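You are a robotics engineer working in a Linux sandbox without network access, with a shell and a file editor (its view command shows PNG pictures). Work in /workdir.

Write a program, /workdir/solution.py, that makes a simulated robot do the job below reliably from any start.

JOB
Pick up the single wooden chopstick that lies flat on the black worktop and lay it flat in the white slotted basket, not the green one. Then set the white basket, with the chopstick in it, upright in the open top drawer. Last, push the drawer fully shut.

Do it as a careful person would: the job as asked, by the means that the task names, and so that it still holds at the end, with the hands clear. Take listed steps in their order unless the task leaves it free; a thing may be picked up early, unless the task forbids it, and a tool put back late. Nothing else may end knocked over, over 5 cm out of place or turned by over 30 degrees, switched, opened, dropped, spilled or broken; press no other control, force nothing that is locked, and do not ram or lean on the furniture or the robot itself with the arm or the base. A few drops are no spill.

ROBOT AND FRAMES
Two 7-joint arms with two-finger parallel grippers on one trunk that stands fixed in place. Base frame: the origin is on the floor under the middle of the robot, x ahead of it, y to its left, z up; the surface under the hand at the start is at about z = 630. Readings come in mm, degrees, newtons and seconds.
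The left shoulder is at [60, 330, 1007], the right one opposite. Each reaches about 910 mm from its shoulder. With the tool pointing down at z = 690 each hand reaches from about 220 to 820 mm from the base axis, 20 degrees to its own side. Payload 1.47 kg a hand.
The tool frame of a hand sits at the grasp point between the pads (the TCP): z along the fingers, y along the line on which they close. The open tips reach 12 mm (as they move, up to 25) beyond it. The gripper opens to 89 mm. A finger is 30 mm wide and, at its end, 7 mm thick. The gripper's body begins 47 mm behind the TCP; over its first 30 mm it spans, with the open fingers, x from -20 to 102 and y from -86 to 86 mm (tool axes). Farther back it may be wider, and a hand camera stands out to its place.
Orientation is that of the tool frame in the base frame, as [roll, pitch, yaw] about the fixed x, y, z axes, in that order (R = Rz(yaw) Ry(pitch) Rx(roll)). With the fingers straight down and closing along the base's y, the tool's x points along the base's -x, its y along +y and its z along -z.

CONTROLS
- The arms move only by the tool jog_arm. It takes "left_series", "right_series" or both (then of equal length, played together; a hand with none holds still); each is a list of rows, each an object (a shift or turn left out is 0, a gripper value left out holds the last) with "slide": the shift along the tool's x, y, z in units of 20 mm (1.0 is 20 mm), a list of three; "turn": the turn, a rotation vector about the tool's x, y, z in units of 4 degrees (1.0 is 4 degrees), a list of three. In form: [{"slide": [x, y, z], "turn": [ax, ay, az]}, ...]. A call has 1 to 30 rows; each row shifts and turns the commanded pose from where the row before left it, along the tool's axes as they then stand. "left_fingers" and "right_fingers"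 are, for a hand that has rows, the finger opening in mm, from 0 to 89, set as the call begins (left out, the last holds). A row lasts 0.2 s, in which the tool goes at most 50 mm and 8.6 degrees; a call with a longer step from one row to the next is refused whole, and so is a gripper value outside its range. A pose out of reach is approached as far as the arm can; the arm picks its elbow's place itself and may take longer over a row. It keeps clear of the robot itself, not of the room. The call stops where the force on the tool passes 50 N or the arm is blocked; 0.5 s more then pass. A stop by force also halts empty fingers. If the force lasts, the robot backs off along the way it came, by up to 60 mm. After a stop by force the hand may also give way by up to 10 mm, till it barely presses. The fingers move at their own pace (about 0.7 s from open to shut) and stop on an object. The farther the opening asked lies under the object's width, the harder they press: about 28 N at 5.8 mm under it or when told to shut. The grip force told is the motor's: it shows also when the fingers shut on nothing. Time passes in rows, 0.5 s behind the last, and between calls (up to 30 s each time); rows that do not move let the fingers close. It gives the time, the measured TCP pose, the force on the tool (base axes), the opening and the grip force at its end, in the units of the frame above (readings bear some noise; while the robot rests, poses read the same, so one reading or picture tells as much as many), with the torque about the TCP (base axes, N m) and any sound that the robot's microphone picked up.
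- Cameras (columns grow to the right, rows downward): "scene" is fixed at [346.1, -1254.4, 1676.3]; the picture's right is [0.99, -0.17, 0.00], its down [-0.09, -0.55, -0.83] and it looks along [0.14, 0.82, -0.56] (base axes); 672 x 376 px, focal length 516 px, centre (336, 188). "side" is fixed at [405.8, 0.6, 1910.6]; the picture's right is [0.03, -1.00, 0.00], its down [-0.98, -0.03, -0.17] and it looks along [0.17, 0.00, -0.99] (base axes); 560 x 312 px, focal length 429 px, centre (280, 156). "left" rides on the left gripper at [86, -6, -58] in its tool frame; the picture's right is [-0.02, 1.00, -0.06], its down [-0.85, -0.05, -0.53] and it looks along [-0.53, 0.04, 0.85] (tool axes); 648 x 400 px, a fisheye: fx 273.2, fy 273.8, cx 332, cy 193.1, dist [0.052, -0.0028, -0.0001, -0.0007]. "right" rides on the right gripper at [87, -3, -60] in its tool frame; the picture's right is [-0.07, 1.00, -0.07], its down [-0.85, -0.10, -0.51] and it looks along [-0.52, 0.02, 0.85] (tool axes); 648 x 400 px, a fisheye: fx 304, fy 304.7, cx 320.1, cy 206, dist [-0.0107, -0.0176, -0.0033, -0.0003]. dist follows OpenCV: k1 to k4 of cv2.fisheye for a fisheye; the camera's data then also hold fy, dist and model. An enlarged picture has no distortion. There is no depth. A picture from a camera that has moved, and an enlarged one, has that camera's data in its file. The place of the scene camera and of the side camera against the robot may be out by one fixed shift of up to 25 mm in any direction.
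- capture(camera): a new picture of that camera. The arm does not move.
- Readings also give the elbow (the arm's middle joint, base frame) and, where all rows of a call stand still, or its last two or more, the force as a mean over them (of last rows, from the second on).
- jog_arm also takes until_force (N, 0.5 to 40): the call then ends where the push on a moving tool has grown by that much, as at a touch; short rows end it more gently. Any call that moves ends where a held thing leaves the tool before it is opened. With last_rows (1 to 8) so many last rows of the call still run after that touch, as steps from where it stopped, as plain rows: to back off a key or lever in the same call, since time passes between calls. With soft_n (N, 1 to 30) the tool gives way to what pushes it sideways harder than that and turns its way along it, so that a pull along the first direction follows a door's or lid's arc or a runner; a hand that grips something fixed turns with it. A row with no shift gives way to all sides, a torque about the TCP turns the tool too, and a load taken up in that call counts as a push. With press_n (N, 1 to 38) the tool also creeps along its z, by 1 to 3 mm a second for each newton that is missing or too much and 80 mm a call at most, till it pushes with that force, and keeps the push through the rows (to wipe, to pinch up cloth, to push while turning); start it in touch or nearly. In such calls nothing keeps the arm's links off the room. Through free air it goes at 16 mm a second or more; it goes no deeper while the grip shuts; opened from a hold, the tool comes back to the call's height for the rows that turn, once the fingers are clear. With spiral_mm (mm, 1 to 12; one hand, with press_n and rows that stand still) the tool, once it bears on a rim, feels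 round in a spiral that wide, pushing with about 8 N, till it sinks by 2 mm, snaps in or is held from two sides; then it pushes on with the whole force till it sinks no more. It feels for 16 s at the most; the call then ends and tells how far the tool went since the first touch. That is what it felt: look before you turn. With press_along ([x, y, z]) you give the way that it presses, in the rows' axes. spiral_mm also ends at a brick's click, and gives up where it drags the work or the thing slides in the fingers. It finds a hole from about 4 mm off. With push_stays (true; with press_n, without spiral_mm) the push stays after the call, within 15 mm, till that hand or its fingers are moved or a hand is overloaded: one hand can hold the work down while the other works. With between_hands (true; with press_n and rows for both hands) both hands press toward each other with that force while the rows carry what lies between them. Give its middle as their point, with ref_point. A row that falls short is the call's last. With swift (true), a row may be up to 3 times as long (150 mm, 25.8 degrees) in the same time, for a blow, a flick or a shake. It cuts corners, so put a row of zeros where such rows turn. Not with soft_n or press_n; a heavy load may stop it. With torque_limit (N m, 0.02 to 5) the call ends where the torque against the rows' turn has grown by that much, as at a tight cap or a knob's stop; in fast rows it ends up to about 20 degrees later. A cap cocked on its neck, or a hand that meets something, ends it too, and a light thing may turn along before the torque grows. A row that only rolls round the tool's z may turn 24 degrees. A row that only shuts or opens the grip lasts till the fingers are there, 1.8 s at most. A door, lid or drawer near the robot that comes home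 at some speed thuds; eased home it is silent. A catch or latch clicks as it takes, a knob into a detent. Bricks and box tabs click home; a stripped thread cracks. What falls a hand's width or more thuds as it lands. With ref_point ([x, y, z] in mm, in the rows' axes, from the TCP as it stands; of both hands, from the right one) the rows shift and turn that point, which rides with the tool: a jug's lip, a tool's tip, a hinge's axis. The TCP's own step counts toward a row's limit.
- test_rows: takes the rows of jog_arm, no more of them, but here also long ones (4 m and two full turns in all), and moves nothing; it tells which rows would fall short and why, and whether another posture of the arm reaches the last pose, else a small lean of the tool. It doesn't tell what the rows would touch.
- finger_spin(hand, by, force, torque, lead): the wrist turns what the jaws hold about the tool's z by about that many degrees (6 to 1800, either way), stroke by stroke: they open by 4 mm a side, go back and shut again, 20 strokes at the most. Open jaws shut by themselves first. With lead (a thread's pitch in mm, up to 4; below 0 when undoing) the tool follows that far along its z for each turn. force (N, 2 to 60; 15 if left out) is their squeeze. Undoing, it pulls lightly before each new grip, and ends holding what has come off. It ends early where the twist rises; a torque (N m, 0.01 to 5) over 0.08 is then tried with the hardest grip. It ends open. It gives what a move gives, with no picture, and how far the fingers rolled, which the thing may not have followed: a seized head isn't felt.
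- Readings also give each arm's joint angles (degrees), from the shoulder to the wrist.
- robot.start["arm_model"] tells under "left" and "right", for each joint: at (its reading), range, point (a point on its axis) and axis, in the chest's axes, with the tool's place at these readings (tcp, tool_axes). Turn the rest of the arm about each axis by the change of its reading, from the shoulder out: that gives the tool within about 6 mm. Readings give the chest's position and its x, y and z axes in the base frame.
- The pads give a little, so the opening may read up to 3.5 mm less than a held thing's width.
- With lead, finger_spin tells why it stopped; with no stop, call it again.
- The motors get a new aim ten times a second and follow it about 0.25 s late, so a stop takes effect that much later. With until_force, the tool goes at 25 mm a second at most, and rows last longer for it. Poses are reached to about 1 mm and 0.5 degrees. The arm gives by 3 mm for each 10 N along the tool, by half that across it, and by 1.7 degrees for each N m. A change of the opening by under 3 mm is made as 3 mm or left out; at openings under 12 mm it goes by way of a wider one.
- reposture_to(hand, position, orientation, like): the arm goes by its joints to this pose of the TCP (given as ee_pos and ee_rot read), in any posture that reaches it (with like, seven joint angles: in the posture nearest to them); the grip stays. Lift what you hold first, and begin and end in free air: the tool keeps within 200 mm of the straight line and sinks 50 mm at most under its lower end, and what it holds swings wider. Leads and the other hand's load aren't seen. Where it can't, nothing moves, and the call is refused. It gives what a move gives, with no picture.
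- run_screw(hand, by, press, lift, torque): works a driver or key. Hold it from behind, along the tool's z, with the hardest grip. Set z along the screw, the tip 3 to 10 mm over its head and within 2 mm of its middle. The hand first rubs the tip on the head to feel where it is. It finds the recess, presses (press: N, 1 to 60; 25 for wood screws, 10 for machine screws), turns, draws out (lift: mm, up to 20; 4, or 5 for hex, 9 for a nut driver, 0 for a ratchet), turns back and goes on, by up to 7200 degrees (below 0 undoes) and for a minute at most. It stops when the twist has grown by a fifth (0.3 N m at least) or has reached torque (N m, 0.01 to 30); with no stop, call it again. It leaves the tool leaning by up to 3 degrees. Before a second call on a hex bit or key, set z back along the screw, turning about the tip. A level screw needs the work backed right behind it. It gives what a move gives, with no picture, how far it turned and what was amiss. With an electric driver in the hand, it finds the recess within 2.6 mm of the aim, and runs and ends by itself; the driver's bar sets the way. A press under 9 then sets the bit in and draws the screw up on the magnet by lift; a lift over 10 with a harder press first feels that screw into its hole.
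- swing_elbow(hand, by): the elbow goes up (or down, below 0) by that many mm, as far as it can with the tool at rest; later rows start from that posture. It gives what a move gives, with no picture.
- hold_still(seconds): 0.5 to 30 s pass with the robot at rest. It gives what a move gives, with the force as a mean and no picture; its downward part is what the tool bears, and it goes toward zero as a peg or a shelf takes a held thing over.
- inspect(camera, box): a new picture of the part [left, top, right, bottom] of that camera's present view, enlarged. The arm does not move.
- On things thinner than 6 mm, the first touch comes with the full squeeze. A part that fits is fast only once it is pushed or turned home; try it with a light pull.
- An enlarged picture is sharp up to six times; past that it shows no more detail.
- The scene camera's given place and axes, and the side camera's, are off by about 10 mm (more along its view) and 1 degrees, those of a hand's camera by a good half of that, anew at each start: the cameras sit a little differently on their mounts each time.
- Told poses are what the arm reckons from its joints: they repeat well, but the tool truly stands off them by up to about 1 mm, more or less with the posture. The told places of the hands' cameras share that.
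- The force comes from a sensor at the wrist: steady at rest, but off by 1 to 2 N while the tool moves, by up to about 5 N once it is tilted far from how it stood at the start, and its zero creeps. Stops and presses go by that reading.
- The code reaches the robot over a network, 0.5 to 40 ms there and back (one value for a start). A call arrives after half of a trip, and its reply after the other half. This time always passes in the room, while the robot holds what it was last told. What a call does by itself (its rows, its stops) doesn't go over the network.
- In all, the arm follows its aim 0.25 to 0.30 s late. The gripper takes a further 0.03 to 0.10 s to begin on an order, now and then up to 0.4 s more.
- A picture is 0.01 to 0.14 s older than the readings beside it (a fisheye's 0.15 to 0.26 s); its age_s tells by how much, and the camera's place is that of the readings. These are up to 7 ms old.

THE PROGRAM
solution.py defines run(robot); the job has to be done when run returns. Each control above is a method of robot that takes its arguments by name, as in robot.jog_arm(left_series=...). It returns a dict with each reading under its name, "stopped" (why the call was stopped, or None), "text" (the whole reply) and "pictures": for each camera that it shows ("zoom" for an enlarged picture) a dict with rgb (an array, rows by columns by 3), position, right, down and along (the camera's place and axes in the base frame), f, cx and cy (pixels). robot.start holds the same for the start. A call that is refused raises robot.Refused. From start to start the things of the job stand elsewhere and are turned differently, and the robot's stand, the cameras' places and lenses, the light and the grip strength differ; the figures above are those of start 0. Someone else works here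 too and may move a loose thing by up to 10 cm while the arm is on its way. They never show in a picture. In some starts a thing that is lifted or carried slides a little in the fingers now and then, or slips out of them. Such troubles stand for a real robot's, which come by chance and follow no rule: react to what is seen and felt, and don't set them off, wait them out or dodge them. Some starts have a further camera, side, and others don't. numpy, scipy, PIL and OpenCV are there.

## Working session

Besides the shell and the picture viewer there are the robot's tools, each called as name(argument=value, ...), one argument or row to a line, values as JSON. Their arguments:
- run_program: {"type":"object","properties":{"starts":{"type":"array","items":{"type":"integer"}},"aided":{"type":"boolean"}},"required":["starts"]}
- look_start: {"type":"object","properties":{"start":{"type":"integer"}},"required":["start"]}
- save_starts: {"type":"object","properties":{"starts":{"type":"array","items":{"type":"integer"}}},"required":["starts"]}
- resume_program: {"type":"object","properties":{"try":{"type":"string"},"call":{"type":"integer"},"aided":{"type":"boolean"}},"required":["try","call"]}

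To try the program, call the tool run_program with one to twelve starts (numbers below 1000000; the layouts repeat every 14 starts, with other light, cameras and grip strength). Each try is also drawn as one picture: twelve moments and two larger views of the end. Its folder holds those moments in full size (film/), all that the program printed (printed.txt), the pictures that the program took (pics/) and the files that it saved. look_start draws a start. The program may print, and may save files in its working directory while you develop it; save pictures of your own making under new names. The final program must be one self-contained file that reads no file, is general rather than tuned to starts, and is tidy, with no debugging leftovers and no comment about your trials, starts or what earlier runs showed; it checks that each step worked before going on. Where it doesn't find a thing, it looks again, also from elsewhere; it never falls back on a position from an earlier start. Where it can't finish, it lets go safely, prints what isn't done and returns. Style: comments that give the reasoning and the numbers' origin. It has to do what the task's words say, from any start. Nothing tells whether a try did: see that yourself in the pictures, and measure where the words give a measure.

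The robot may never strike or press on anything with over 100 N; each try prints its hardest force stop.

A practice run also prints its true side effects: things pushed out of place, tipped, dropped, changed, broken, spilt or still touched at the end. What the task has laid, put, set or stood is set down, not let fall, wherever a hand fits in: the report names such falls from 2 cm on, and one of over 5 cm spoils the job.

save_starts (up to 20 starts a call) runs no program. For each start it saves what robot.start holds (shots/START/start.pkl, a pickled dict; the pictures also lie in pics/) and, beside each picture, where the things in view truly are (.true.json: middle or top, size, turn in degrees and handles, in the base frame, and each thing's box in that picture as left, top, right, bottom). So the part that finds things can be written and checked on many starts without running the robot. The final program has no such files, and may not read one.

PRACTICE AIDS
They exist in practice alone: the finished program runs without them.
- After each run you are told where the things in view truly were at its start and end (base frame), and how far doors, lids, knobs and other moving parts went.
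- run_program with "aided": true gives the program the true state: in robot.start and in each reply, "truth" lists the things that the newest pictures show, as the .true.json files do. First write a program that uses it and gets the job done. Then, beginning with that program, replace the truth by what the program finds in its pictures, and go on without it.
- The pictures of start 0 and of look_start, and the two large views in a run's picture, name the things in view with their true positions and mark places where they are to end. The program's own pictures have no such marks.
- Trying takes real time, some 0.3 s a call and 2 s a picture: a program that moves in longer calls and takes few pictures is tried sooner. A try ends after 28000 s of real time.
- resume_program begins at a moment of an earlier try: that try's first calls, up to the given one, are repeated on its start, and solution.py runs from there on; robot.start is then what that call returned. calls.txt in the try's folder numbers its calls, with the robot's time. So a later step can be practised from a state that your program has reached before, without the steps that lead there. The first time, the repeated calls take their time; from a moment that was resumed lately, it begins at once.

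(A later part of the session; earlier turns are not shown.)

run_program(
  starts=[2002,2003,2004,2005,2006,2007,2008,2009,2012,2013,2014,2015],
)

```text
start 2002: the program ran to its end; ended at 185 s after 82 calls; force stops 0; side effects: none; picture: runs/032_start2002/film.png
truly, at the start (base frame, mm): chopstick middle [784.0, 301.0, 853.0], turned -28.0 degrees; white basket top [702.0, 18.0, 853.0], turned -99.0 degrees; slotted basket middle [706.0, 18.0, 874.0], turned -99.0 degrees; top drawer inside top [558.0, -400.0, 630.0], turned -96.0 degrees; top drawer middle [548.0, -399.0, 663.0], slid to 280.0 (shut 0.0, open 420.0)
truly, at the end (base frame, mm): chopstick middle [789.0, -365.0, 637.0], turned -96.0 degrees; slotted basket middle [784.0, -362.0, 653.0], turned -96.0 degrees; top drawer middle [826.0, -426.0, 663.0], slid to -0.0 (shut 0.0, open 420.0)
truly, parts that move: top drawer slides from 0 (shut) to 420 (open) mm: 280 at the start, -0 to 280 on the way, -0 at the end; kitchen scale tare button slides from 0 (shut) to 2 (open) mm: -0 at the start, -0 to -0 on the way, -0 at the end; crockery cupboard door turns from 0 (shut) to 92 (open) degrees: 0 at the start, 0 to 0 on the way, 0 at the end
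Done: the chopstick is in the white basket, and that is in the shut drawer.

start 2003: the program ran to its end; ended at 175 s after 78 calls; force stops 0; side effects: none; picture: runs/032_start2003/film.png
truly, at the start (base frame, mm): chopstick middle [803.0, 350.0, 845.0], turned 89.0 degrees; white basket top [731.0, 93.0, 845.0], turned -171.0 degrees; slotted basket middle [732.0, 89.0, 865.0], turned -171.0 degrees; top drawer inside top [586.0, -288.0, 621.0], turned -92.0 degrees; top drawer middle [575.0, -288.0, 655.0], slid to 280.0 (shut 0.0, open 420.0)
truly, at the end (base frame, mm): chopstick middle [806.0, -295.0, 629.0], turned 89.0 degrees; slotted basket middle [801.0, -296.0, 645.0], turned 88.0 degrees; top drawer middle [855.0, -297.0, 655.0], slid to -0.0 (shut 0.0, open 420.0)
truly, parts that move: top drawer slides from 0 (shut) to 420 (open) mm: 280 at the start, -0 to 280 on the way, -0 at the end; kitchen scale tare button slides from 0 (shut) to 2 (open) mm: -0 at the start, -0 to -0 on the way, -0 at the end
Done: the chopstick is in the white basket, and that is in the shut drawer.

start 2004: the program ran to its end; ended at 173 s after 74 calls; force stops 0; side effects: none; picture: runs/032_start2004/film.png
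truly, at the start (base frame, mm): chopstick middle [170.0, 944.0, 844.0], turned -67.0 degrees; white basket top [379.0, 684.0, 845.0], turned 108.0 degrees; slotted basket middle [376.0, 683.0, 865.0], turned 108.0 degrees; top drawer inside top [657.0, 256.0, 621.0], turned -40.0 degrees; top drawer middle [650.0, 248.0, 655.0], slid to 280.0 (shut 0.0, open 420.0); kitchen scale tare button middle [228.0, 966.0, 860.0], slid to -0.0 (shut 0.0, open 2.0)
truly, at the end (base frame, mm): chopstick middle [806.0, 420.0, 628.0], turned 141.0 degrees; slotted basket middle [806.0, 422.0, 645.0], turned -41.0 degrees; top drawer middle [830.0, 462.0, 655.0], slid to -0.0 (shut 0.0, open 420.0)
truly, parts that move: top drawer slides from 0 (shut) to 420 (open) mm: 280 at the start, 0 to 280 on the way, -0 at the end; kitchen scale tare button slides from 0 (shut) to 2 (open) mm: -0 at the start, -0 to -0 on the way, -0 at the end; middle drawer slides from 0 (shut) to 420 (open) mm: 0 at the start, 0 to 0 on the way, 0 at the end
Done: the chopstick is in the white basket, and that is in the shut drawer.

start 2005: the program ran to its end; ended at 170 s after 74 calls; force stops 0; side effects: none; picture: runs/032_start2005/film.png
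truly, at the start (base frame, mm): chopstick middle [773.0, 308.0, 848.0], turned 27.0 degrees; white basket top [711.0, -12.0, 849.0], turned 65.0 degrees; slotted basket middle [708.0, -10.0, 869.0], turned 65.0 degrees; top drawer inside top [518.0, -257.0, 625.0], turned -93.0 degrees; top drawer middle [507.0, -256.0, 659.0], slid to 307.2 (shut 0.0, open 420.0)
truly, at the end (base frame, mm): chopstick middle [789.0, -275.0, 632.0], turned -94.0 degrees; slotted basket middle [779.0, -271.0, 649.0], turned 87.0 degrees; top drawer middle [814.0, -270.0, 659.0], slid to -0.0 (shut 0.0, open 420.0)
truly, parts that move: top drawer slides from 0 (shut) to 420 (open) mm: 307.2 at the start, 0 to 307.2 on the way, -0 at the end; kitchen scale tare button slides from 0 (shut) to 2 (open) mm: -0 at the start, -0 to -0 on the way, -0 at the end; crockery cupboard door turns from 0 (shut) to 92 (open) degrees: 0 at the start, 0 to 0 on the way, 0 at the end; middle drawer slides from 0 (shut) to 420 (open) mm: 0 at the start, 0 to 0 on the way, 0 at the end
Done: the chopstick is in the white basket, and that is in the shut drawer.

start 2006: the program ran to its end; ended at 166 s after 75 calls; force stops 0; side effects: none; picture: runs/032_start2006/film.png
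truly, at the start (base frame, mm): chopstick middle [417.0, 789.0, 843.0], turned -82.0 degrees; white basket top [678.0, 387.0, 844.0], turned -74.0 degrees; slotted basket middle [681.0, 388.0, 864.0], turned -74.0 degrees; top drawer inside top [695.0, 145.0, 620.0], turned -51.0 degrees; top drawer middle [687.0, 138.0, 654.0], slid to 294.7 (shut 0.0, open 420.0)
truly, at the end (base frame, mm): chopstick middle [898.0, 310.0, 627.0], turned -52.0 degrees; slotted basket middle [893.0, 305.0, 644.0], turned -51.0 degrees; top drawer middle [915.0, 324.0, 654.0], slid to -0.0 (shut 0.0, open 420.0)
truly, parts that move: top drawer slides from 0 (shut) to 420 (open) mm: 294.7 at the start, 0 to 294.7 on the way, -0 at the end; kitchen scale tare button slides from 0 (shut) to 2 (open) mm: -0 at the start, -0 to -0 on the way, -0 at the end
Done: the chopstick is in the white basket, and that is in the shut drawer.

start 2007: the program ran to its end; ended at 168 s after 75 calls; force stops 0; side effects: none; picture: runs/032_start2007/film.png
truly, at the start (base frame, mm): chopstick middle [547.0, 713.0, 849.0], turned -27.0 degrees; white basket top [518.0, 544.0, 849.0], turned -64.0 degrees; slotted basket middle [521.0, 545.0, 869.0], turned -64.0 degrees; top drawer inside top [625.0, 219.0, 625.0], turned -45.0 degrees; top drawer middle [618.0, 211.0, 659.0], slid to 304.4 (shut 0.0, open 420.0)
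truly, at the end (base frame, mm): chopstick middle [777.0, 371.0, 633.0], turned -47.0 degrees; slotted basket middle [771.0, 365.0, 649.0], turned -45.0 degrees; top drawer middle [833.0, 426.0, 659.0], slid to -0.0 (shut 0.0, open 420.0)
truly, parts that move: top drawer slides from 0 (shut) to 420 (open) mm: 304.4 at the start, -0 to 304.4 on the way, -0 at the end; kitchen scale tare button slides from 0 (shut) to 2 (open) mm: -0 at the start, -0 to -0 on the way, -0 at the end
Done: the chopstick is in the white basket, and that is in the shut drawer.

start 2008: the program ran to its end; ended at 176 s after 77 calls; force stops 0; side effects: none; picture: runs/032_start2008/film.png
truly, at the start (base frame, mm): chopstick middle [754.0, 427.0, 851.0], turned -82.0 degrees; white basket top [792.0, 22.0, 851.0], turned 176.0 degrees; slotted basket middle [791.0, 19.0, 871.0], turned 176.0 degrees; top drawer inside top [646.0, -249.0, 627.0], turned -88.0 degrees; top drawer middle [635.0, -249.0, 661.0], slid to 280.0 (shut 0.0, open 420.0)
truly, at the end (base frame, mm): chopstick middle [815.0, -160.0, 634.0], turned 94.0 degrees; slotted basket middle [799.0, -162.0, 651.0], turned 92.0 degrees; top drawer middle [915.0, -239.0, 661.0], slid to -0.0 (shut 0.0, open 420.0)
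truly, parts that move: top drawer slides from 0 (shut) to 420 (open) mm: 280 at the start, -0 to 280 on the way, -0 at the end; kitchen scale tare button slides from 0 (shut) to 2 (open) mm: -0 at the start, -0 to -0 on the way, -0 at the end; middle drawer slides from 0 (shut) to 420 (open) mm: 0 at the start, 0 to 0 on the way, 0 at the end
Done: the chopstick is in the white basket, and that is in the shut drawer.

start 2009: the program ran to its end; ended at 191 s after 86 calls; force stops 0; side effects: none; picture: runs/032_start2009/film.png
truly, at the start (base frame, mm): chopstick middle [749.0, 530.0, 860.0], turned 157.0 degrees; white basket top [791.0, 227.0, 860.0], turned -157.0 degrees; slotted basket middle [793.0, 224.0, 881.0], turned -157.0 degrees; top drawer inside top [660.0, -271.0, 637.0], turned -91.0 degrees; top drawer middle [650.0, -271.0, 670.0], slid to 254.6 (shut 0.0, open 420.0)
truly, at the end (base frame, mm): chopstick middle [796.0, -270.0, 644.0], turned 92.0 degrees; slotted basket middle [782.0, -272.0, 660.0], turned 90.0 degrees; top drawer middle [904.0, -274.0, 670.0], slid to -0.0 (shut 0.0, open 420.0)
truly, parts that move: top drawer slides from 0 (shut) to 420 (open) mm: 254.6 at the start, -0 to 254.6 on the way, -0 at the end; kitchen scale tare button slides from 0 (shut) to 2 (open) mm: -0 at the start, -0 to -0 on the way, -0 at the end; middle drawer slides from 0 (shut) to 420 (open) mm: 0 at the start, 0 to 0 on the way, 0 at the end
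Done: the chopstick is in the white basket, and that is in the shut drawer.

start 2012: the program ran to its end; ended at 166 s after 73 calls; force stops 0; side effects: none; picture: runs/032_start2012/film.png
truly, at the start (base frame, mm): chopstick middle [857.0, 317.0, 850.0], turned 178.0 degrees; white basket top [757.0, -104.0, 851.0], turned -32.0 degrees; slotted basket middle [759.0, -101.0, 871.0], turned -32.0 degrees; top drawer inside top [612.0, -300.0, 627.0], turned -89.0 degrees; top drawer middle [601.0, -300.0, 661.0], slid to 269.3 (shut 0.0, open 420.0)
truly, at the end (base frame, mm): chopstick middle [766.0, -305.0, 634.0], turned 93.0 degrees; slotted basket middle [763.0, -305.0, 651.0], turned -89.0 degrees; top drawer middle [870.0, -295.0, 661.0], slid to -0.0 (shut 0.0, open 420.0)
truly, parts that move: top drawer slides from 0 (shut) to 420 (open) mm: 269.3 at the start, 0 to 269.3 on the way, -0 at the end; kitchen scale tare button slides from 0 (shut) to 2 (open) mm: -0 at the start, -0 to -0 on the way, -0 at the end
Done: the chopstick is in the white basket, and that is in the shut drawer.

start 2013: the program ran to its end; ended at 167 s after 74 calls; force stops 0; side effects: none; picture: runs/032_start2013/film.png
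truly, at the start (base frame, mm): chopstick middle [763.0, 504.0, 845.0], turned -16.0 degrees; white basket top [749.0, -95.0, 845.0], turned -52.0 degrees; slotted basket middle [752.0, -92.0, 865.0], turned -52.0 degrees; top drawer inside top [594.0, -323.0, 621.0], turned -91.0 degrees; top drawer middle [583.0, -323.0, 655.0], slid to 280.0 (shut 0.0, open 420.0)
truly, at the end (base frame, mm): chopstick middle [786.0, -331.0, 629.0], turned -91.0 degrees; slotted basket middle [815.0, -332.0, 645.0], turned -91.0 degrees; top drawer middle [863.0, -328.0, 655.0], slid to -0.0 (shut 0.0, open 420.0)
truly, parts that move: top drawer slides from 0 (shut) to 420 (open) mm: 280 at the start, 0 to 280 on the way, -0 at the end; kitchen scale tare button slides from 0 (shut) to 2 (open) mm: -0 at the start, -0 to -0 on the way, -0 at the end
Done: the chopstick is in the white basket, and that is in the shut drawer.

start 2014: the program ran to its end; ended at 199 s after 85 calls; force stops 0; side effects: none; picture: runs/032_start2014/film.png
truly, at the start (base frame, mm): chopstick middle [850.0, 308.0, 855.0], turned 81.0 degrees; white basket top [768.0, 29.0, 855.0], turned 66.0 degrees; slotted basket middle [765.0, 31.0, 875.0], turned 66.0 degrees; top drawer inside top [603.0, -305.0, 631.0], turned -90.0 degrees; top drawer middle [593.0, -305.0, 665.0], slid to 261.6 (shut 0.0, open 420.0)
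truly, at the end (base frame, mm): chopstick middle [808.0, -225.0, 638.0], turned 89.0 degrees; slotted basket middle [793.0, -226.0, 655.0], turned 90.0 degrees; top drawer middle [854.0, -307.0, 665.0], slid to -0.0 (shut 0.0, open 420.0)
truly, parts that move: top drawer slides from 0 (shut) to 420 (open) mm: 261.6 at the start, 0 to 261.6 on the way, -0 at the end; kitchen scale tare button slides from 0 (shut) to 2 (open) mm: -0 at the start, -0 to -0 on the way, -0 at the end; middle drawer slides from 0 (shut) to 420 (open) mm: 0 at the start, 0 to 0 on the way, 0 at the end
Done: the chopstick is in the white basket, and that is in the shut drawer.

start 2015: the program ran to its end; ended at 176 s after 76 calls; force stops 0; side effects: none; picture: runs/032_start2015/film.png
truly, at the start (base frame, mm): chopstick middle [732.0, 389.0, 844.0], turned -57.0 degrees; white basket top [691.0, 204.0, 845.0], turned 171.0 degrees; slotted basket middle [690.0, 200.0, 865.0], turned 171.0 degrees; top drawer inside top [549.0, -307.0, 621.0], turned -88.0 degrees; top drawer middle [539.0, -307.0, 655.0], slid to 297.9 (shut 0.0, open 420.0)
truly, at the end (base frame, mm): chopstick middle [800.0, -218.0, 628.0], turned 92.0 degrees; slotted basket middle [787.0, -217.0, 645.0], turned 92.0 degrees; top drawer middle [836.0, -298.0, 655.0], slid to -0.0 (shut 0.0, open 420.0)
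truly, parts that move: top drawer slides from 0 (shut) to 420 (open) mm: 297.9 at the start, 0 to 297.9 on the way, -0 at the end; kitchen scale tare button slides from 0 (shut) to 2 (open) mm: -0 at the start, -0 to -0 on the way, -0 at the end
Done: the chopstick is in the white basket, and that is in the shut drawer.
```

```bash
cd /workdir && cp -r parts keep/parts_032; python ev.py 032
```

```text
032_start2002 H(0,1,-80)r0 t5 H(0,1,-80)r0 t0 -79.5 -79 t-0 -79.5 B(90,1,0,-20) d2/1 d0/0 d1/0 t0 click
032_start2003 H(-10,-1,0)r9.0 t-2 t0 0 0 t2 0 B(270,1,0,-20) d2/0 d1/0 d1/0 t-0 click
032_start2004 H(0,-1,0)r0 t3 0 0 t0 0 B(270,1,0,0) d1/0 d9/0 d1/0 t1 click
032_start2005 H(0,1,-80)r0 t2 -79 -79.5 t-0 -80 B(90,1,0,0) d2/0 d1/0 d1/1 t0 click
032_start2006 H(0,-1,0)r0 t1 1 1 t0 1 B(90,1,0,0) d1/0 d2/0 d1/0 t1 click
032_start2007 H(0,-1,-20)r0 t0 -21 -20.5 t0 -20.5 B(270,-1,0,0) d2/1 d1/0 d1/0 t1 click
032_start2008 H(-28,-1,0)r-4.5 t-1 t0 -0.50 -0.50 t0 0.50 B(270,-1,-20,-20) d2/0 d0/0 d0/0 t0 click
032_start2009 H(-20,-1,0)r0 t-12 H(-20,-1,0)r0 t-0 -1 -1 t0 -1 B(180,-1,0,0) d1/0 d0/0 d1/0 t-1 click
032_start2012 H(-28,-1,-40)r0 t2 -39 -39.5 t0 -38.5 B(0,-1,0,0) d2/1 d1/1(q0.60) d1/1 t-0 click
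032_start2013 H(-20,1,-80)r0 t2 -80 -80 t-0 -80.5 B(90,1,0,-30) d4/0 d3/0 d0/0 t-1 click
032_start2014 t4 nudge_stick H(0,1,-80)r-11.0 t3 t0 -81 -81.5 t0 -82 B(90,1,0,0) d2/0 d3/0 d1/0 t1 click
032_start2015 H(0,-1,0)r0 t1 0 0.50 t0 1 B(90,1,0,0) d2/0 d1/0 d1/1 t1 click
```

```bash
cd /workdir && cat build.sh && sh build.sh final && grep -n "DEV\|pickle\|open(" solution.py; wc solution.py; python chk.py; diff -r parts keep/parts_032 && echo same
```

```text
cd /workdir; cat parts/*.py > lib.py; cp lib.py solution.py; [ "$1" = final ] || cat devwrap.py >> solution.py; python -m pyflakes lib.py 2>/dev/null; python -c "import lib"
 1736 10365 84555 solution.py
no doc __init__
no doc project
no doc __init__
no doc score
no doc jog
no doc look
no doc __init__
no doc plan_stick
[] 0 'n(STEPS[job.steps_done:])}.")\n'
't)\n\n\n# ' 'st\n\n\n# ' 'ne\n\n\n# ' 'e)\n\n\n# ' ' 5\n\n\n# ' '0)\n\n\n# ' 's)\n\n\n# ' same
```

```bash
cd /workdir && sed -n 1,520p solution.py
```

```text
"""Lay the chopstick in the white basket, set the basket in the drawer, shut the drawer.

Lengths are in mm, angles in degrees, forces in N.  The things are found by fitting their
outlines to the pictures of the hand cameras; the last millimetres of height come by touch.
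"""
from collections import namedtuple
from contextlib import suppress
from itertools import product

import cv2
import numpy as np
from scipy.spatial.transform import Rotation

UP = np.array([0.0, 0.0, 1.0])

# The kitchen frame has its origin at the worktop's height over the handle of the shut drawer,
# u (x) into the cabinet and v (y) to the left.  Sizes are triangulated from pictures.
USUAL_WORKTOP_Z = 850.0    # seeds the first fit only; the true height is measured
EDGE_U, EDGE_Z = 16.0, -40.0                      # lower front edge of the worktop
PANEL_OUT, PANEL_IN, PANEL_TOP, PANEL_HALF = 30.0, 47.0, -50.5, 314.5    # front of the drawer
SIDE_IN, SIDE_OUT, SIDE_TOP = 257.0, 272.0, -106.0                       # its side walls
FLOOR_Z = -220.0                                                         # its floor
HANDLE_U, HANDLE_Z, HANDLE_HALF = -5.0, -133.0, 70.0
TRAVEL = 420.0

# The basket, from the middle of its underside, x along it: length, width, corner radius, height.
RIM = (278.0, 106.5, 25.0, 47.0)
FOOT = (262.0, 88.0, 18.0, 2.0)
BASKET_FLOOR, FLOOR_LENGTH = 3.5, 254.0
SLOT_PITCH, SLOT_WIDTH, SLOT_LENGTH, SLOT_Z = 20.4, 7.5, 66.5, 1.5
WINDOWS = ((6.5, 33.5), (46.5, 73.5), (84.5, 90.5))    # their ends, in each half of a long wall
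WINDOW_TOP = 30.5

BASKET_FOUND, BASKET_EXPECTED = 0.66, 0.52    # see basket_quality

# The chopstick is bare tan wood but for a white and blue sleeve on its thick end.
STICK_LENGTH, STICK_RADIUS = 240.0, 3.5
SLEEVE_END = -40.0         # from the middle, toward the tip
TAN = 0.25                 # the wood is at least this much redder (log of red over blue) than grey
STICK_FOUND = 0.72         # share of it borne out: more than its bare wood alone comes to
STICK_GLIMPSED = 0.4       # enough where it is expected, but partly out of sight

# The arm, from its arm_model: the wrist's middle lies 247 behind the TCP and 76 to the side, and
# is 649 from the shoulder when the elbow is straight.
WRIST_BEHIND, WRIST_ASIDE = 247.0, 76.0
MOST_STRETCH, LEAST_STRETCH = 638.0, 290.0
MOST_TWIST = 150.0         # the last joint turns 175 each way; the rest is for the elbow's swing
TIP = 25.0                 # nearly shut fingers end so far beyond the TCP
WIDE_OPEN = 89.0


class Failed(Exception):
    """A step cannot be finished; the text tells why."""


class Hopeless(Failed):
    """Trying again would not help."""


def turn(axis, angle):
    """Rotation matrix about axis 0, 1 or 2 (x, y, z)."""
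    c, s = np.cos(np.radians(angle)), np.sin(np.radians(angle))
    i, j = (axis + 1) % 3, (axis + 2) % 3
    matrix = np.eye(3)
    matrix[i, i], matrix[i, j], matrix[j, i], matrix[j, j] = c, -s, s, c
    return matrix


def along(heading):
    return turn(2, heading)[:, 0]


def heading_of(vector):
    return np.degrees(np.arctan2(vector[1], vector[0]))


def wrap(angle, period=360.0):
    return (angle + period / 2) % period - period / 2


def length(vectors):
    return np.linalg.norm(vectors, axis=-1)


def unit(vectors):
    return vectors / (length(vectors)[..., None] + 1e-9)


def lattice(*axes):
    """All combinations of the values on the axes, with the coordinates last."""
    return np.stack(np.meshgrid(*axes, indexing="ij"), -1).astype(float)


# ---------------------------------------------------------------------------- pictures

class View:
    """A picture with its camera's model; shift corrects the camera's told place."""

    def __init__(self, picture, shift=0.0):
        self.rgb = cv2.GaussianBlur(picture["rgb"].astype(np.float32), (0, 0), 0.7)
        self.grey = self.rgb.mean(2)
        # Log brightness makes contrasts independent of exposure; the 12 tames grain in the dark.
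        self.log = np.log(self.grey + 12)
        self.redness = np.log((self.rgb[..., 0] + 12) / (self.rgb[..., 2] + 12))
        self.place = np.array(picture["position"]) + shift
        told = np.array([picture["right"], picture["down"], picture["along"]]).T
        self.axes = Rotation.from_matrix(told).as_matrix()
        self.focal = np.array([picture["f"], picture.get("fy", picture["f"])])
        self.centre = np.array([picture["cx"], picture["cy"]])
        self.dist = picture["dist"] if picture.get("model") == "fisheye" else None
        rows, columns = self.grey.shape
        self.clear = np.zeros((rows, columns), np.float32)
        self.clear[3:-3, 3:-3] = 1
        if self.dist is not None:    # a fisheye is black outside a circle as wide as the picture
            offset = lattice(np.arange(rows) - rows / 2, np.arange(columns) - columns / 2)
            self.clear[length(offset) > 0.47 * columns] = 0

    def project(self, points):
        ray = (points - self.place) @ self.axes
        if self.dist is None:
            return ray[..., :2] / np.maximum(ray[..., 2:], 1e-3) * self.focal + self.centre
        radius = np.hypot(ray[..., 0], ray[..., 1]) + 1e-9
        angle = np.minimum(np.arctan2(radius, ray[..., 2]), 1.4)
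        bent = angle * np.polyval([*self.dist[::-1], 1.0], angle * angle)
        return ray[..., :2] * (bent / radius)[..., None] * self.focal + self.centre

    def sample(self, image, pixels):
        grid = np.clip(pixels, -9, 9999).astype(np.float32).reshape(-1, pixels.shape[-2], 2)
        values = [cv2.remap(image, grid[i:i + 30000], None, cv2.INTER_LINEAR)
                  for i in range(0, len(grid), 30000)]    # remap takes under 32767 rows
        return np.concatenate(values).reshape(pixels.shape[:-1] + image.shape[2:])

    def at(self, image, points):
        return self.sample(image, self.project(points))

    def sees(self, points):
        return self.at(self.clear, points) > 0.99

    def hide(self, corners):
        """Marks what lies behind the convex body with these corners as unseen."""
        hull = cv2.convexHull(np.clip(self.project(corners), -999, 1999).astype(np.int32))
        cv2.fillConvexPoly(self.clear, hull, 0.0)


class Overhead:
    """A picture laid on a level square about a point, to be searched at any heading."""

    def __init__(self, view, image, middle, half, step):
        self.middle, self.step, self.n = middle, step, int(half / step)
        ticks = np.arange(-self.n, self.n + 1) * step
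        self.points = lattice(ticks, ticks, [0])[:, :, 0] + middle
        pixels = view.project(self.points)
        self.image = view.sample(image, pixels)
        self.seen = (view.sample(view.clear, pixels) > 0.99).astype(np.float32)

    def turned(self, image, heading):
        """The image with its first index running along the heading."""
        matrix = cv2.getRotationMatrix2D((self.n, self.n), -float(heading), 1)
        return cv2.warpAffine(image, matrix, image.shape[1::-1])

    def mean(self, image, long, wide, ahead=0.0, aside=0.0):
        """At each place, the mean over a box that lies so far ahead of it and to its left."""
        size = [2 * int(side / self.step / 2) + 1 for side in (wide, long)]
        shift = np.float32([[1, 0, -aside / self.step], [0, 1, -ahead / self.step]])
        return cv2.warpAffine(cv2.blur(image, size, borderType=cv2.BORDER_CONSTANT), shift,
                              image.shape[1::-1])

    def best(self, score, headings, count, apart):
        """The places and headings where score(heading), a turned image, is highest."""
        peaks = []
        for heading in headings:
            image = score(heading)
            for _ in range(count):
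                _, value, _, (column, row) = cv2.minMaxLoc(image)
                offset = np.array([row - self.n, column - self.n, 0]) * self.step
                peaks.append((value, self.middle + turn(2, heading) @ offset, heading))
                cv2.circle(image, (column, row), int(apart / self.step), 0.0, -1)
        kept = []
        for value, place, heading in sorted(peaks, key=lambda peak: -peak[0]):
            if value > 0 and all(length(place - other) > apart for other, _ in kept):
                kept.append((place, heading))
        return kept[:count]


# Points on a thing's edges, the edges' directions, the side that is brighter (or EITHER), and
# whether the thing itself leaves each in sight.
Edges = namedtuple("Edges", "points tangents bright shown")
EITHER = (0, 0, 0)


def cross_sections(view, edges, offsets):
    """Brightness across the edges in sight, turned so that it should rise along the offsets."""
    pixels = view.project(edges.points)
    used = edges.shown & (view.sample(view.clear, pixels) > 0.99)
    normals = unit(view.project(edges.points + edges.tangents) - pixels)[:, ::-1] * [-1, 1]
    side = np.sign(((view.project(edges.points + edges.bright) - pixels) * normals).sum(1))
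    normals[side < 0] *= -1
    profiles = view.sample(view.grey, pixels[:, None] + normals[:, None] * offsets[:, None])
    return profiles, side == 0, used, pixels, normals


def edge_strength(view, edges):
    """Sum of the contrasts across the edges, each capped so that no few can dominate."""
    profiles, either, used, _, _ = cross_sections(view, edges, np.array([-2.0, 2.0]))
    step = np.diff(np.log(profiles + 12))[:, 0]
    return np.clip(np.where(either, abs(step), step), 0, 0.3)[used].sum()


def edge_offsets(view, edges, reach):
    """How many pixels off each edge the picture's steepest step lies, and how clear that is."""
    offsets = np.arange(-reach - 1, reach + 1.1, 0.5)
    profiles, either, used, pixels, normals = cross_sections(view, edges, offsets)
    slope = profiles[:, 2:] - profiles[:, :-2]
    slope[either] = abs(slope[either])
    nearness = np.exp(-0.5 * (offsets[1:-1] / reach) ** 2)
    peak = np.clip((slope * nearness).argmax(1), 1, slope.shape[1] - 2)
    each = np.arange(len(peak))
    before, top, after = (slope[each, peak + i] for i in (-1, 0, 1))
    vertex = np.clip(0.5 * (before - after) / np.minimum(before - 2 * top + after, -1e-6), -1, 1)
    clarity = np.clip(top / (profiles[each, peak + 1] + 15) / 0.08, 0, 1)    # 8 % a pixel is sharp
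    return offsets[peak + 1] + 0.5 * vertex, clarity * used, used, pixels, normals


def fit_edges(view, model, guess, spread, reaches=(10, 7, 5, 3, 2, 2)):
    """Robust least-squares fit of model(values, camera's place) -> Edges to the view.

    spread tells how far each value may be from its guess (0 holds it fixed).  The search across
    the edges narrows from round to round by the given reaches in pixels.
    """
    guess, spread = np.array(guess, float), np.array(spread, float)
    values, free = guess.copy(), np.flatnonzero(spread)
    for reach in reaches:
        errors, clarity, _, pixels, normals = edge_offsets(view, model(values, view.place), reach)
        nudged = [model(values + 0.01 * np.eye(len(values))[i], view.place).points for i in free]
        slopes = ((view.project(np.array(nudged)) - pixels) * normals).sum(2).T / 0.01
        prior, step = spread[free] ** -2, np.zeros(len(free))
        for _ in range(5):
            weighted = slopes.T * clarity ** 2 / (1 + (4 * (errors - slopes @ step) / reach) ** 2)
            step = np.linalg.solve(weighted @ slopes + np.diag(prior),
                                   weighted @ errors - prior * (values - guess)[free])
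        values[free] += step
    return values


def edge_hits(view, edges, within):
    """Which edge points the picture bears out within so many pixels, and which are in sight."""
    error, clarity, used, _, _ = edge_offsets(view, edges, within + 2)
    return (abs(error) < within) & (clarity > 0.4), used


def share(hits, used):
    """Share of hits; the 6 keeps a handful of points in sight from passing as a match."""
    return hits.sum() / (used.sum() + 6)


def lines(*segments):
    """Edge points, directions and bright sides of segments (start, end, count, bright side)."""
    parts = [(np.linspace(start, end, count), np.tile(unit(np.subtract(end, start)), (count, 1)),
              np.tile(bright, (count, 1))) for start, end, count, bright in segments]
    return [np.vstack(column).astype(float) for column in zip(*parts)]


def camera_shift(pictures):
    """A hand camera's true place less its told one, in tool axes, by where it sees the fingers.

    pictures: (picture, TCP, tool axes, opening) with the fingers wide open.  The mounts are off
    by up to some 20 mm, far more than the job allows, but the fingers' shape is known: 30 wide,
    7 thick at the end, reaching 12 beyond the TCP.
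    """
    def score(shifts, picture, tcp, axes, opening):
        segments = []
        for side in (1, -1):
            inner, outer = side * opening / 2, side * (opening / 2 + 7)
            segments += [([14.8, outer, 11], [14.8, outer, -1], 6, 0),
                         ([14.8, inner + side * 2.5, 11.7], [14.8, outer - side * 1.5, 11.7], 3, 0),
                         ([-11, inner, 11.7], [11, inner, 11.7], 9, 0),
                         ([-14.8, inner, 8], [-14.8, inner, -20], 10, 0)]
        points, tangents, _ = lines(*segments)
        view = View(picture)
        gradient = np.dstack(np.gradient(cv2.GaussianBlur(view.log, (0, 0), 0.7))[::-1])
        way = unit(view.project((points + tangents) @ axes.T + tcp)
                   - view.project(points @ axes.T + tcp))
        seen = view.at(gradient, (points - shifts[:, None]) @ axes.T + tcp)
        across, lengthwise = (abs((seen * v).sum(2)) for v in (way[:, ::-1] * [-1, 1], way))
        return np.tanh(np.maximum(across - lengthwise, 0) / 0.1).mean(1)

    best = np.zeros(3)
    for half, step in ((24, 1.5), (2, 0.5), (0.5, 0.25)):
        ticks = np.arange(-half, half + 0.1, step)
        shifts = lattice(ticks, ticks, ticks).reshape(-1, 3) + best
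        doubt = 0.2 * (length(shifts) / 25) ** 2    # of two like matches the smaller shift wins
        scores = sum(score(shifts, *shot) for shot in pictures)
        best = shifts[(scores - doubt * (half > 2)).argmax()]
    return best


# ---------------------------------------------------------------------------- the kitchen

class Kitchen(namedtuple("Kitchen", "x y z heading opening")):
    """Where the kitchen frame is, and how far the drawer stands open."""

    def to_base(self, points):
        return np.asarray(points, float) @ turn(2, self.heading).T + self[:3]

    def from_base(self, points):
        return (points - np.array(self[:3])) @ turn(2, self.heading)


FIXED_EDGES = lines(*[([EDGE_U, a, EDGE_Z], [EDGE_U, b, EDGE_Z], 18, [-1, 0, 0])
                      for a, b in ((-700, -330), (-150, 150), (330, 800))])
SIDE_EDGES = lines(*[segment for s in (1, -1) for segment in (
    ([-130, s * SIDE_IN, FLOOR_Z], [40, s * SIDE_IN, FLOOR_Z], 14, [0, -s, 0]),
    ([-150, s * SIDE_OUT, SIDE_TOP], [-30, s * SIDE_OUT, SIDE_TOP], 14, [0, s, 0]))])
FRONT_EDGES = lines(
    *[([u, -290, PANEL_TOP], [u, 290, PANEL_TOP], 24, EITHER) for u in (PANEL_OUT, PANEL_IN)],
    *[([PANEL_OUT + 4, v, PANEL_TOP], [PANEL_IN - 4, v, PANEL_TOP], 4, EITHER)
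      for v in (PANEL_HALF, -PANEL_HALF)],
    *[([0, v, HANDLE_Z], [15, v, HANDLE_Z], 4, [0, v, 0]) for v in (HANDLE_HALF, -HANDLE_HALF)],
    ([HANDLE_U, -55, HANDLE_Z], [HANDLE_U, 55, HANDLE_Z], 12, [-1, 0, 0]))


def kitchen_edges(values, camera, groups=(FIXED_EDGES, SIDE_EDGES, FRONT_EDGES)):
    """The edges of the worktop, of the drawer's side walls, and of its front with the handle."""
    kitchen = Kitchen(*values)
    points = np.vstack([group[0] - [kitchen.opening * (group is FRONT_EDGES), 0, 0]
                        for group in groups])
    tangents, bright = (np.vstack([group[i] for group in groups]) @ turn(2, kitchen.heading).T
                        for i in (1, 2))
    # The worktop hides what lies behind its edge; a side wall seen edge-on or from outside
    # does not show its foot.
    eye = kitchen.from_base(camera)
    sight_u = eye[0] + (points[:, 0] - eye[0]) * (eye[2] - EDGE_Z) / (eye[2] - points[:, 2])
    on_side = np.hstack([np.full(len(group[0]), group is SIDE_EDGES) for group in groups])
    shown = (sight_u < EDGE_U + 1) & ~(on_side & (np.sign(points[:, 1]) * eye[1] > SIDE_IN - 60))
    return Edges(kitchen.to_base(points), tangents, bright, shown)


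def worktop_lines(view):
    """Headings and distances of the long edges where light furniture meets a wide dark band."""
    headings, distances = np.arange(-90, 90, 1.5), np.arange(250, 1100, 8.0)
    local = lattice(range(238, 1200, 8), range(-1100, 1101, 40), [USUAL_WORKTOP_Z + EDGE_Z])
    scores = []
    for heading in headings:
        points = local[:, :, 0] @ turn(2, heading).T
        light, seen, n = view.at(view.log, points), view.sees(points), len(distances)
        behind = np.maximum.reduce([light[i:i + n] for i in (3, 7, 11)])
        scores.append((np.clip(light[:n] - behind, 0, 0.6) * seen[:n] * seen[11:11 + n]).sum(1))
    scores, found = np.array(scores), []
    for _ in range(3):
        i, j = np.unravel_index(scores.argmax(), scores.shape)
        found.append((headings[i], distances[j]))
        scores[max(i - 4, 0):i + 5, max(j - 6, 0):j + 7] = 0
    return found


def kitchen_quality(view, kitchen):
    """The poorest share of edges borne out, among the worktop, the side walls and the front."""
    return min(share(*edge_hits(view, kitchen_edges(kitchen, view.place, [group]), 1.5))
               for group in (FIXED_EDGES, SIDE_EDGES, FRONT_EDGES))


def find_kitchen(view, known_lines=()):
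    """The worktop's edge first, then the side walls along it, then the front before it."""
    def scan(options, group):
        strengths = [edge_strength(view, kitchen_edges(o, view.place, [group])) for o in options]
        return options[int(np.argmax(strengths))]

    found = []
    for heading, distance in (*known_lines, *worktop_lines(view)):
        beside = turn(2, heading)[:, 1]
        origin = along(heading) * (distance - EDGE_U) + beside * (beside @ view.place)
        line = fit_edges(view, lambda v, camera: kitchen_edges(v, camera, [FIXED_EDGES]),
                         [*origin[:2], USUAL_WORKTOP_Z, heading, 0], [10, 10, 0, 2, 0])
        kitchen = scan([Kitchen(*Kitchen(*line).to_base([0, v, 0]), line[3], 0)
                        for v in range(-800, 801, 4)], SIDE_EDGES)
        kitchen = scan([kitchen._replace(opening=o) for o in np.arange(120, TRAVEL + 10, 2)],
                       FRONT_EDGES)
        found.append(Kitchen(*fit_edges(view, kitchen_edges, kitchen, [15, 15, 15, 2, 15])))
    best = max(found, key=lambda kitchen: kitchen_quality(view, kitchen))
    return best if kitchen_quality(view, best) > 0.35 else None


# ---------------------------------------------------------------------------- the basket

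class Basket(namedtuple("Basket", "x y z heading roll pitch growth", defaults=(0, 0, 0))):
    """The middle of its underside, its turn, and by how many percent it is over the usual size."""

    @property
    def place(self):
        return np.array(self[:3])

    @property
    def axes(self):
        return turn(2, self.heading) @ turn(0, self.roll) @ turn(1, self.pitch)

    def to_base(self, points):
        return np.asarray(points, float) * (1 + self.growth / 100) @ self.axes.T + self.place

    def from_base(self, points):
        return (points - self.place) @ self.axes / (1 + self.growth / 100)


def outline(long, wide, radius, z):
    """Points round a rounded rectangle, and their outward normals."""
    a, b = long / 2 - radius, wide / 2 - radius
    cores = [(x * a, s * b, 90 * s) for s in (1, -1) for x in np.linspace(-1, 1, 18)]
    cores += [(s * a, y * b, 90 - 90 * s) for s in (1, -1) for y in np.linspace(-1, 1, 6)]
    cores += [(a * np.sign(along(t)[0]), b * np.sign(along(t)[1]), t) for t in range(9, 360, 18)]
    normals = np.array([along(t) for _, _, t in cores])
    return np.array([(x, y, z) for x, y, _ in cores]) + radius * normals, normals


RIM_POINTS, OUTWARD = outline(*RIM)
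FOOT_POINTS, _ = outline(*FOOT)
ROUND = np.cross(UP, OUTWARD)
SLOT_EDGES = lines(*[
    ([x + s * SLOT_WIDTH / 2, -24, SLOT_Z], [x + s * SLOT_WIDTH / 2, 24, SLOT_Z], 4, [s, 0, 0])
    for x in np.arange(-5, 6) * SLOT_PITCH for s in (1, -1)], *[
    ([-5 * SLOT_PITCH, y, SLOT_Z], [5 * SLOT_PITCH, y, SLOT_Z], 11, [0, y, 0])
    for y in (SLOT_LENGTH / 2, -SLOT_LENGTH / 2)])
# What shows through a window may be lighter or darker than the wall.
WINDOW_EDGES = lines(*[
    segment for (a, b), e, s in product(WINDOWS, (1, -1), (1, -1)) for segment in (
        ([e * (a + 3), 48 * s, WINDOW_TOP], [e * (b - 2.9), 48 * s, WINDOW_TOP], 2, EITHER),
        ([e * a, 47.5 * s, WINDOW_TOP - 3], [e * a, 46.7 * s, WINDOW_TOP - 7], 3, EITHER),
        ([e * b, 47.5 * s, WINDOW_TOP - 3], [e * b, 46.7 * s, WINDOW_TOP - 7], 3, EITHER))])
FLOOR_BARS = lattice((np.arange(-5, 5) + 0.5) * SLOT_PITCH, np.arange(-30, 31, 6),
                     [BASKET_FLOOR]).reshape(-1, 3)
# The bridge across the middle slot, and the floor one pitch beyond the last slots.
SOLID_FLOOR = lattice(np.array([-6, 0, 6]) * SLOT_PITCH, np.linspace(-10, 10, 8),
                      [SLOT_Z]).reshape(-1, 3)


def through_rim(points, eye, margin):
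    """Which points inside the basket are seen through its top (all in the basket's frame)."""
    crossing = points + (eye - points) * ((RIM[3] - points[..., 2:]) / (eye[2] - points[..., 2:]))
    return (abs(crossing[..., :2]) < np.array(RIM[:2]) / 2 - margin).all(-1)


def basket_edges(values, camera):
    """Its outline (the rim, or the foot where a wall faces the camera), slots and windows."""
    basket = Basket(*values)
    eye, axes = basket.from_base(camera), basket.axes
    facing = (unit(np.cross(ROUND, RIM_POINTS - FOOT_POINTS)) * unit(eye - RIM_POINTS)).sum(1)
    points, tangents, bright = map(np.vstack, zip((RIM_POINTS, ROUND, -OUTWARD),
                                                  (FOOT_POINTS, ROUND, -OUTWARD),
                                                  SLOT_EDGES, WINDOW_EDGES))
    shown = [facing < -0.02, facing > 0.1, through_rim(SLOT_EDGES[0], eye, 6),
             through_rim(WINDOW_EDGES[0], eye, 6)]
    return Edges(basket.to_base(points), tangents @ axes.T, bright @ axes.T, np.hstack(shown))


def basket_hits(view, basket):
    """Which of its edge points are borne out to within 1.4 mm, and which are in sight."""
    within = np.clip(1.4 * view.focal[0] / length(view.place - basket.place), 1.2, 3)
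    return edge_hits(view, basket_edges(basket, view.place), within)


def basket_quality(view, basket):
    """Mean share of edges borne out, over the best three of long walls, ends, slots and windows.

    From close by the ends are out of sight, from afar the windows.  A basket comes to about 0.8,
    other light things to under 0.6.
    """
    hits, used = basket_hits(view, basket)
    kind = np.r_[np.tile(abs(OUTWARD[:, 0]) > 0.4, 2), np.full(len(SLOT_EDGES[0]), 2),
                 np.full(len(WINDOW_EDGES[0]), 3)]
    return np.sort([share(hits[kind == k], used[kind == k]) for k in range(4)])[1:].mean()


def basket_match(view, basket):
    """Ranks fits of one basket: the share of edges borne out, less 2 % for each point of solid
    floor that shows a slot, since slots and windows also fit whole pitches further on."""
    points = np.array([basket.to_base(SOLID_FLOOR + [x, 0, 0]) for x in (-8, 0, 8)])
    before, on, after = view.at(view.log, points)
    in_sight = view.sees(points[1]) & through_rim(SOLID_FLOOR, basket.from_base(view.place), 6)
    slotted = in_sight & (np.minimum(before, after) - on > 0.5)
    return share(*basket_hits(view, basket)) - 0.02 * slotted.sum()


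def fit_basket(view, seed):
    """The best fit of an upright basket near the seed or up to five slots along from it."""
    def from_seeds(basket, shifts, reaches):
        fits = [Basket(*fit_edges(view, basket_edges, [*basket.to_base([x, 0, 0]), *basket[3:]],
                                  (15, 15, 2, 5, 0, 0, 2), reaches)) for x in shifts]
        return max(fits, key=lambda fit: basket_match(view, fit))

    rough = from_seeds(seed, (0, -7, 7), (14, 10, 7, 5, 3, 2))
    return from_seeds(rough._replace(z=seed.z, growth=seed.growth),
                      np.arange(-5, 6) * SLOT_PITCH, (5, 4, 3, 2, 2))


def find_baskets(view, middle, half):
    """Baskets that stand on the level of middle, within the square about it."""
    plan = Overhead(view, view.log, middle + RIM[3] * UP, half, 4.0)

    def score(heading):
        """Lighter inside each of the rim's four sides than outside; unseen sides count a little."""
        image, seen = (plan.turned(i, heading) for i in (plan.image * plan.seen, plan.seen))

        def level(*box):
            part = plan.mean(seen, *box)
            return plan.mean(image, *box) / (part + 1e-3), part > 0.3

        total = 0
        for s in (1, -1):
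            for inner, outer in (((230, 4, 0, 50 * s), (230, 12, 0, 63 * s)),
                                 ((4, 60, 136 * s, 0), (12, 60, 149 * s, 0))):
                (light, known), (dark, shown) = level(*inner), level(*outer)
                total += np.where(known & shown, np.tanh(2 * (light - dark)), np.float32(0.15))
        return total

    fits = [fit_basket(view, Basket(*place - RIM[3] * UP, heading))
            for place, heading in plan.best(score, range(0, 180, 2), 5, 80)]
    return [basket for basket in fits if basket_quality(view, basket) > BASKET_FOUND]


def is_white(view, basket):
    """The green basket has the same shape, so the floor's colour decides.
```

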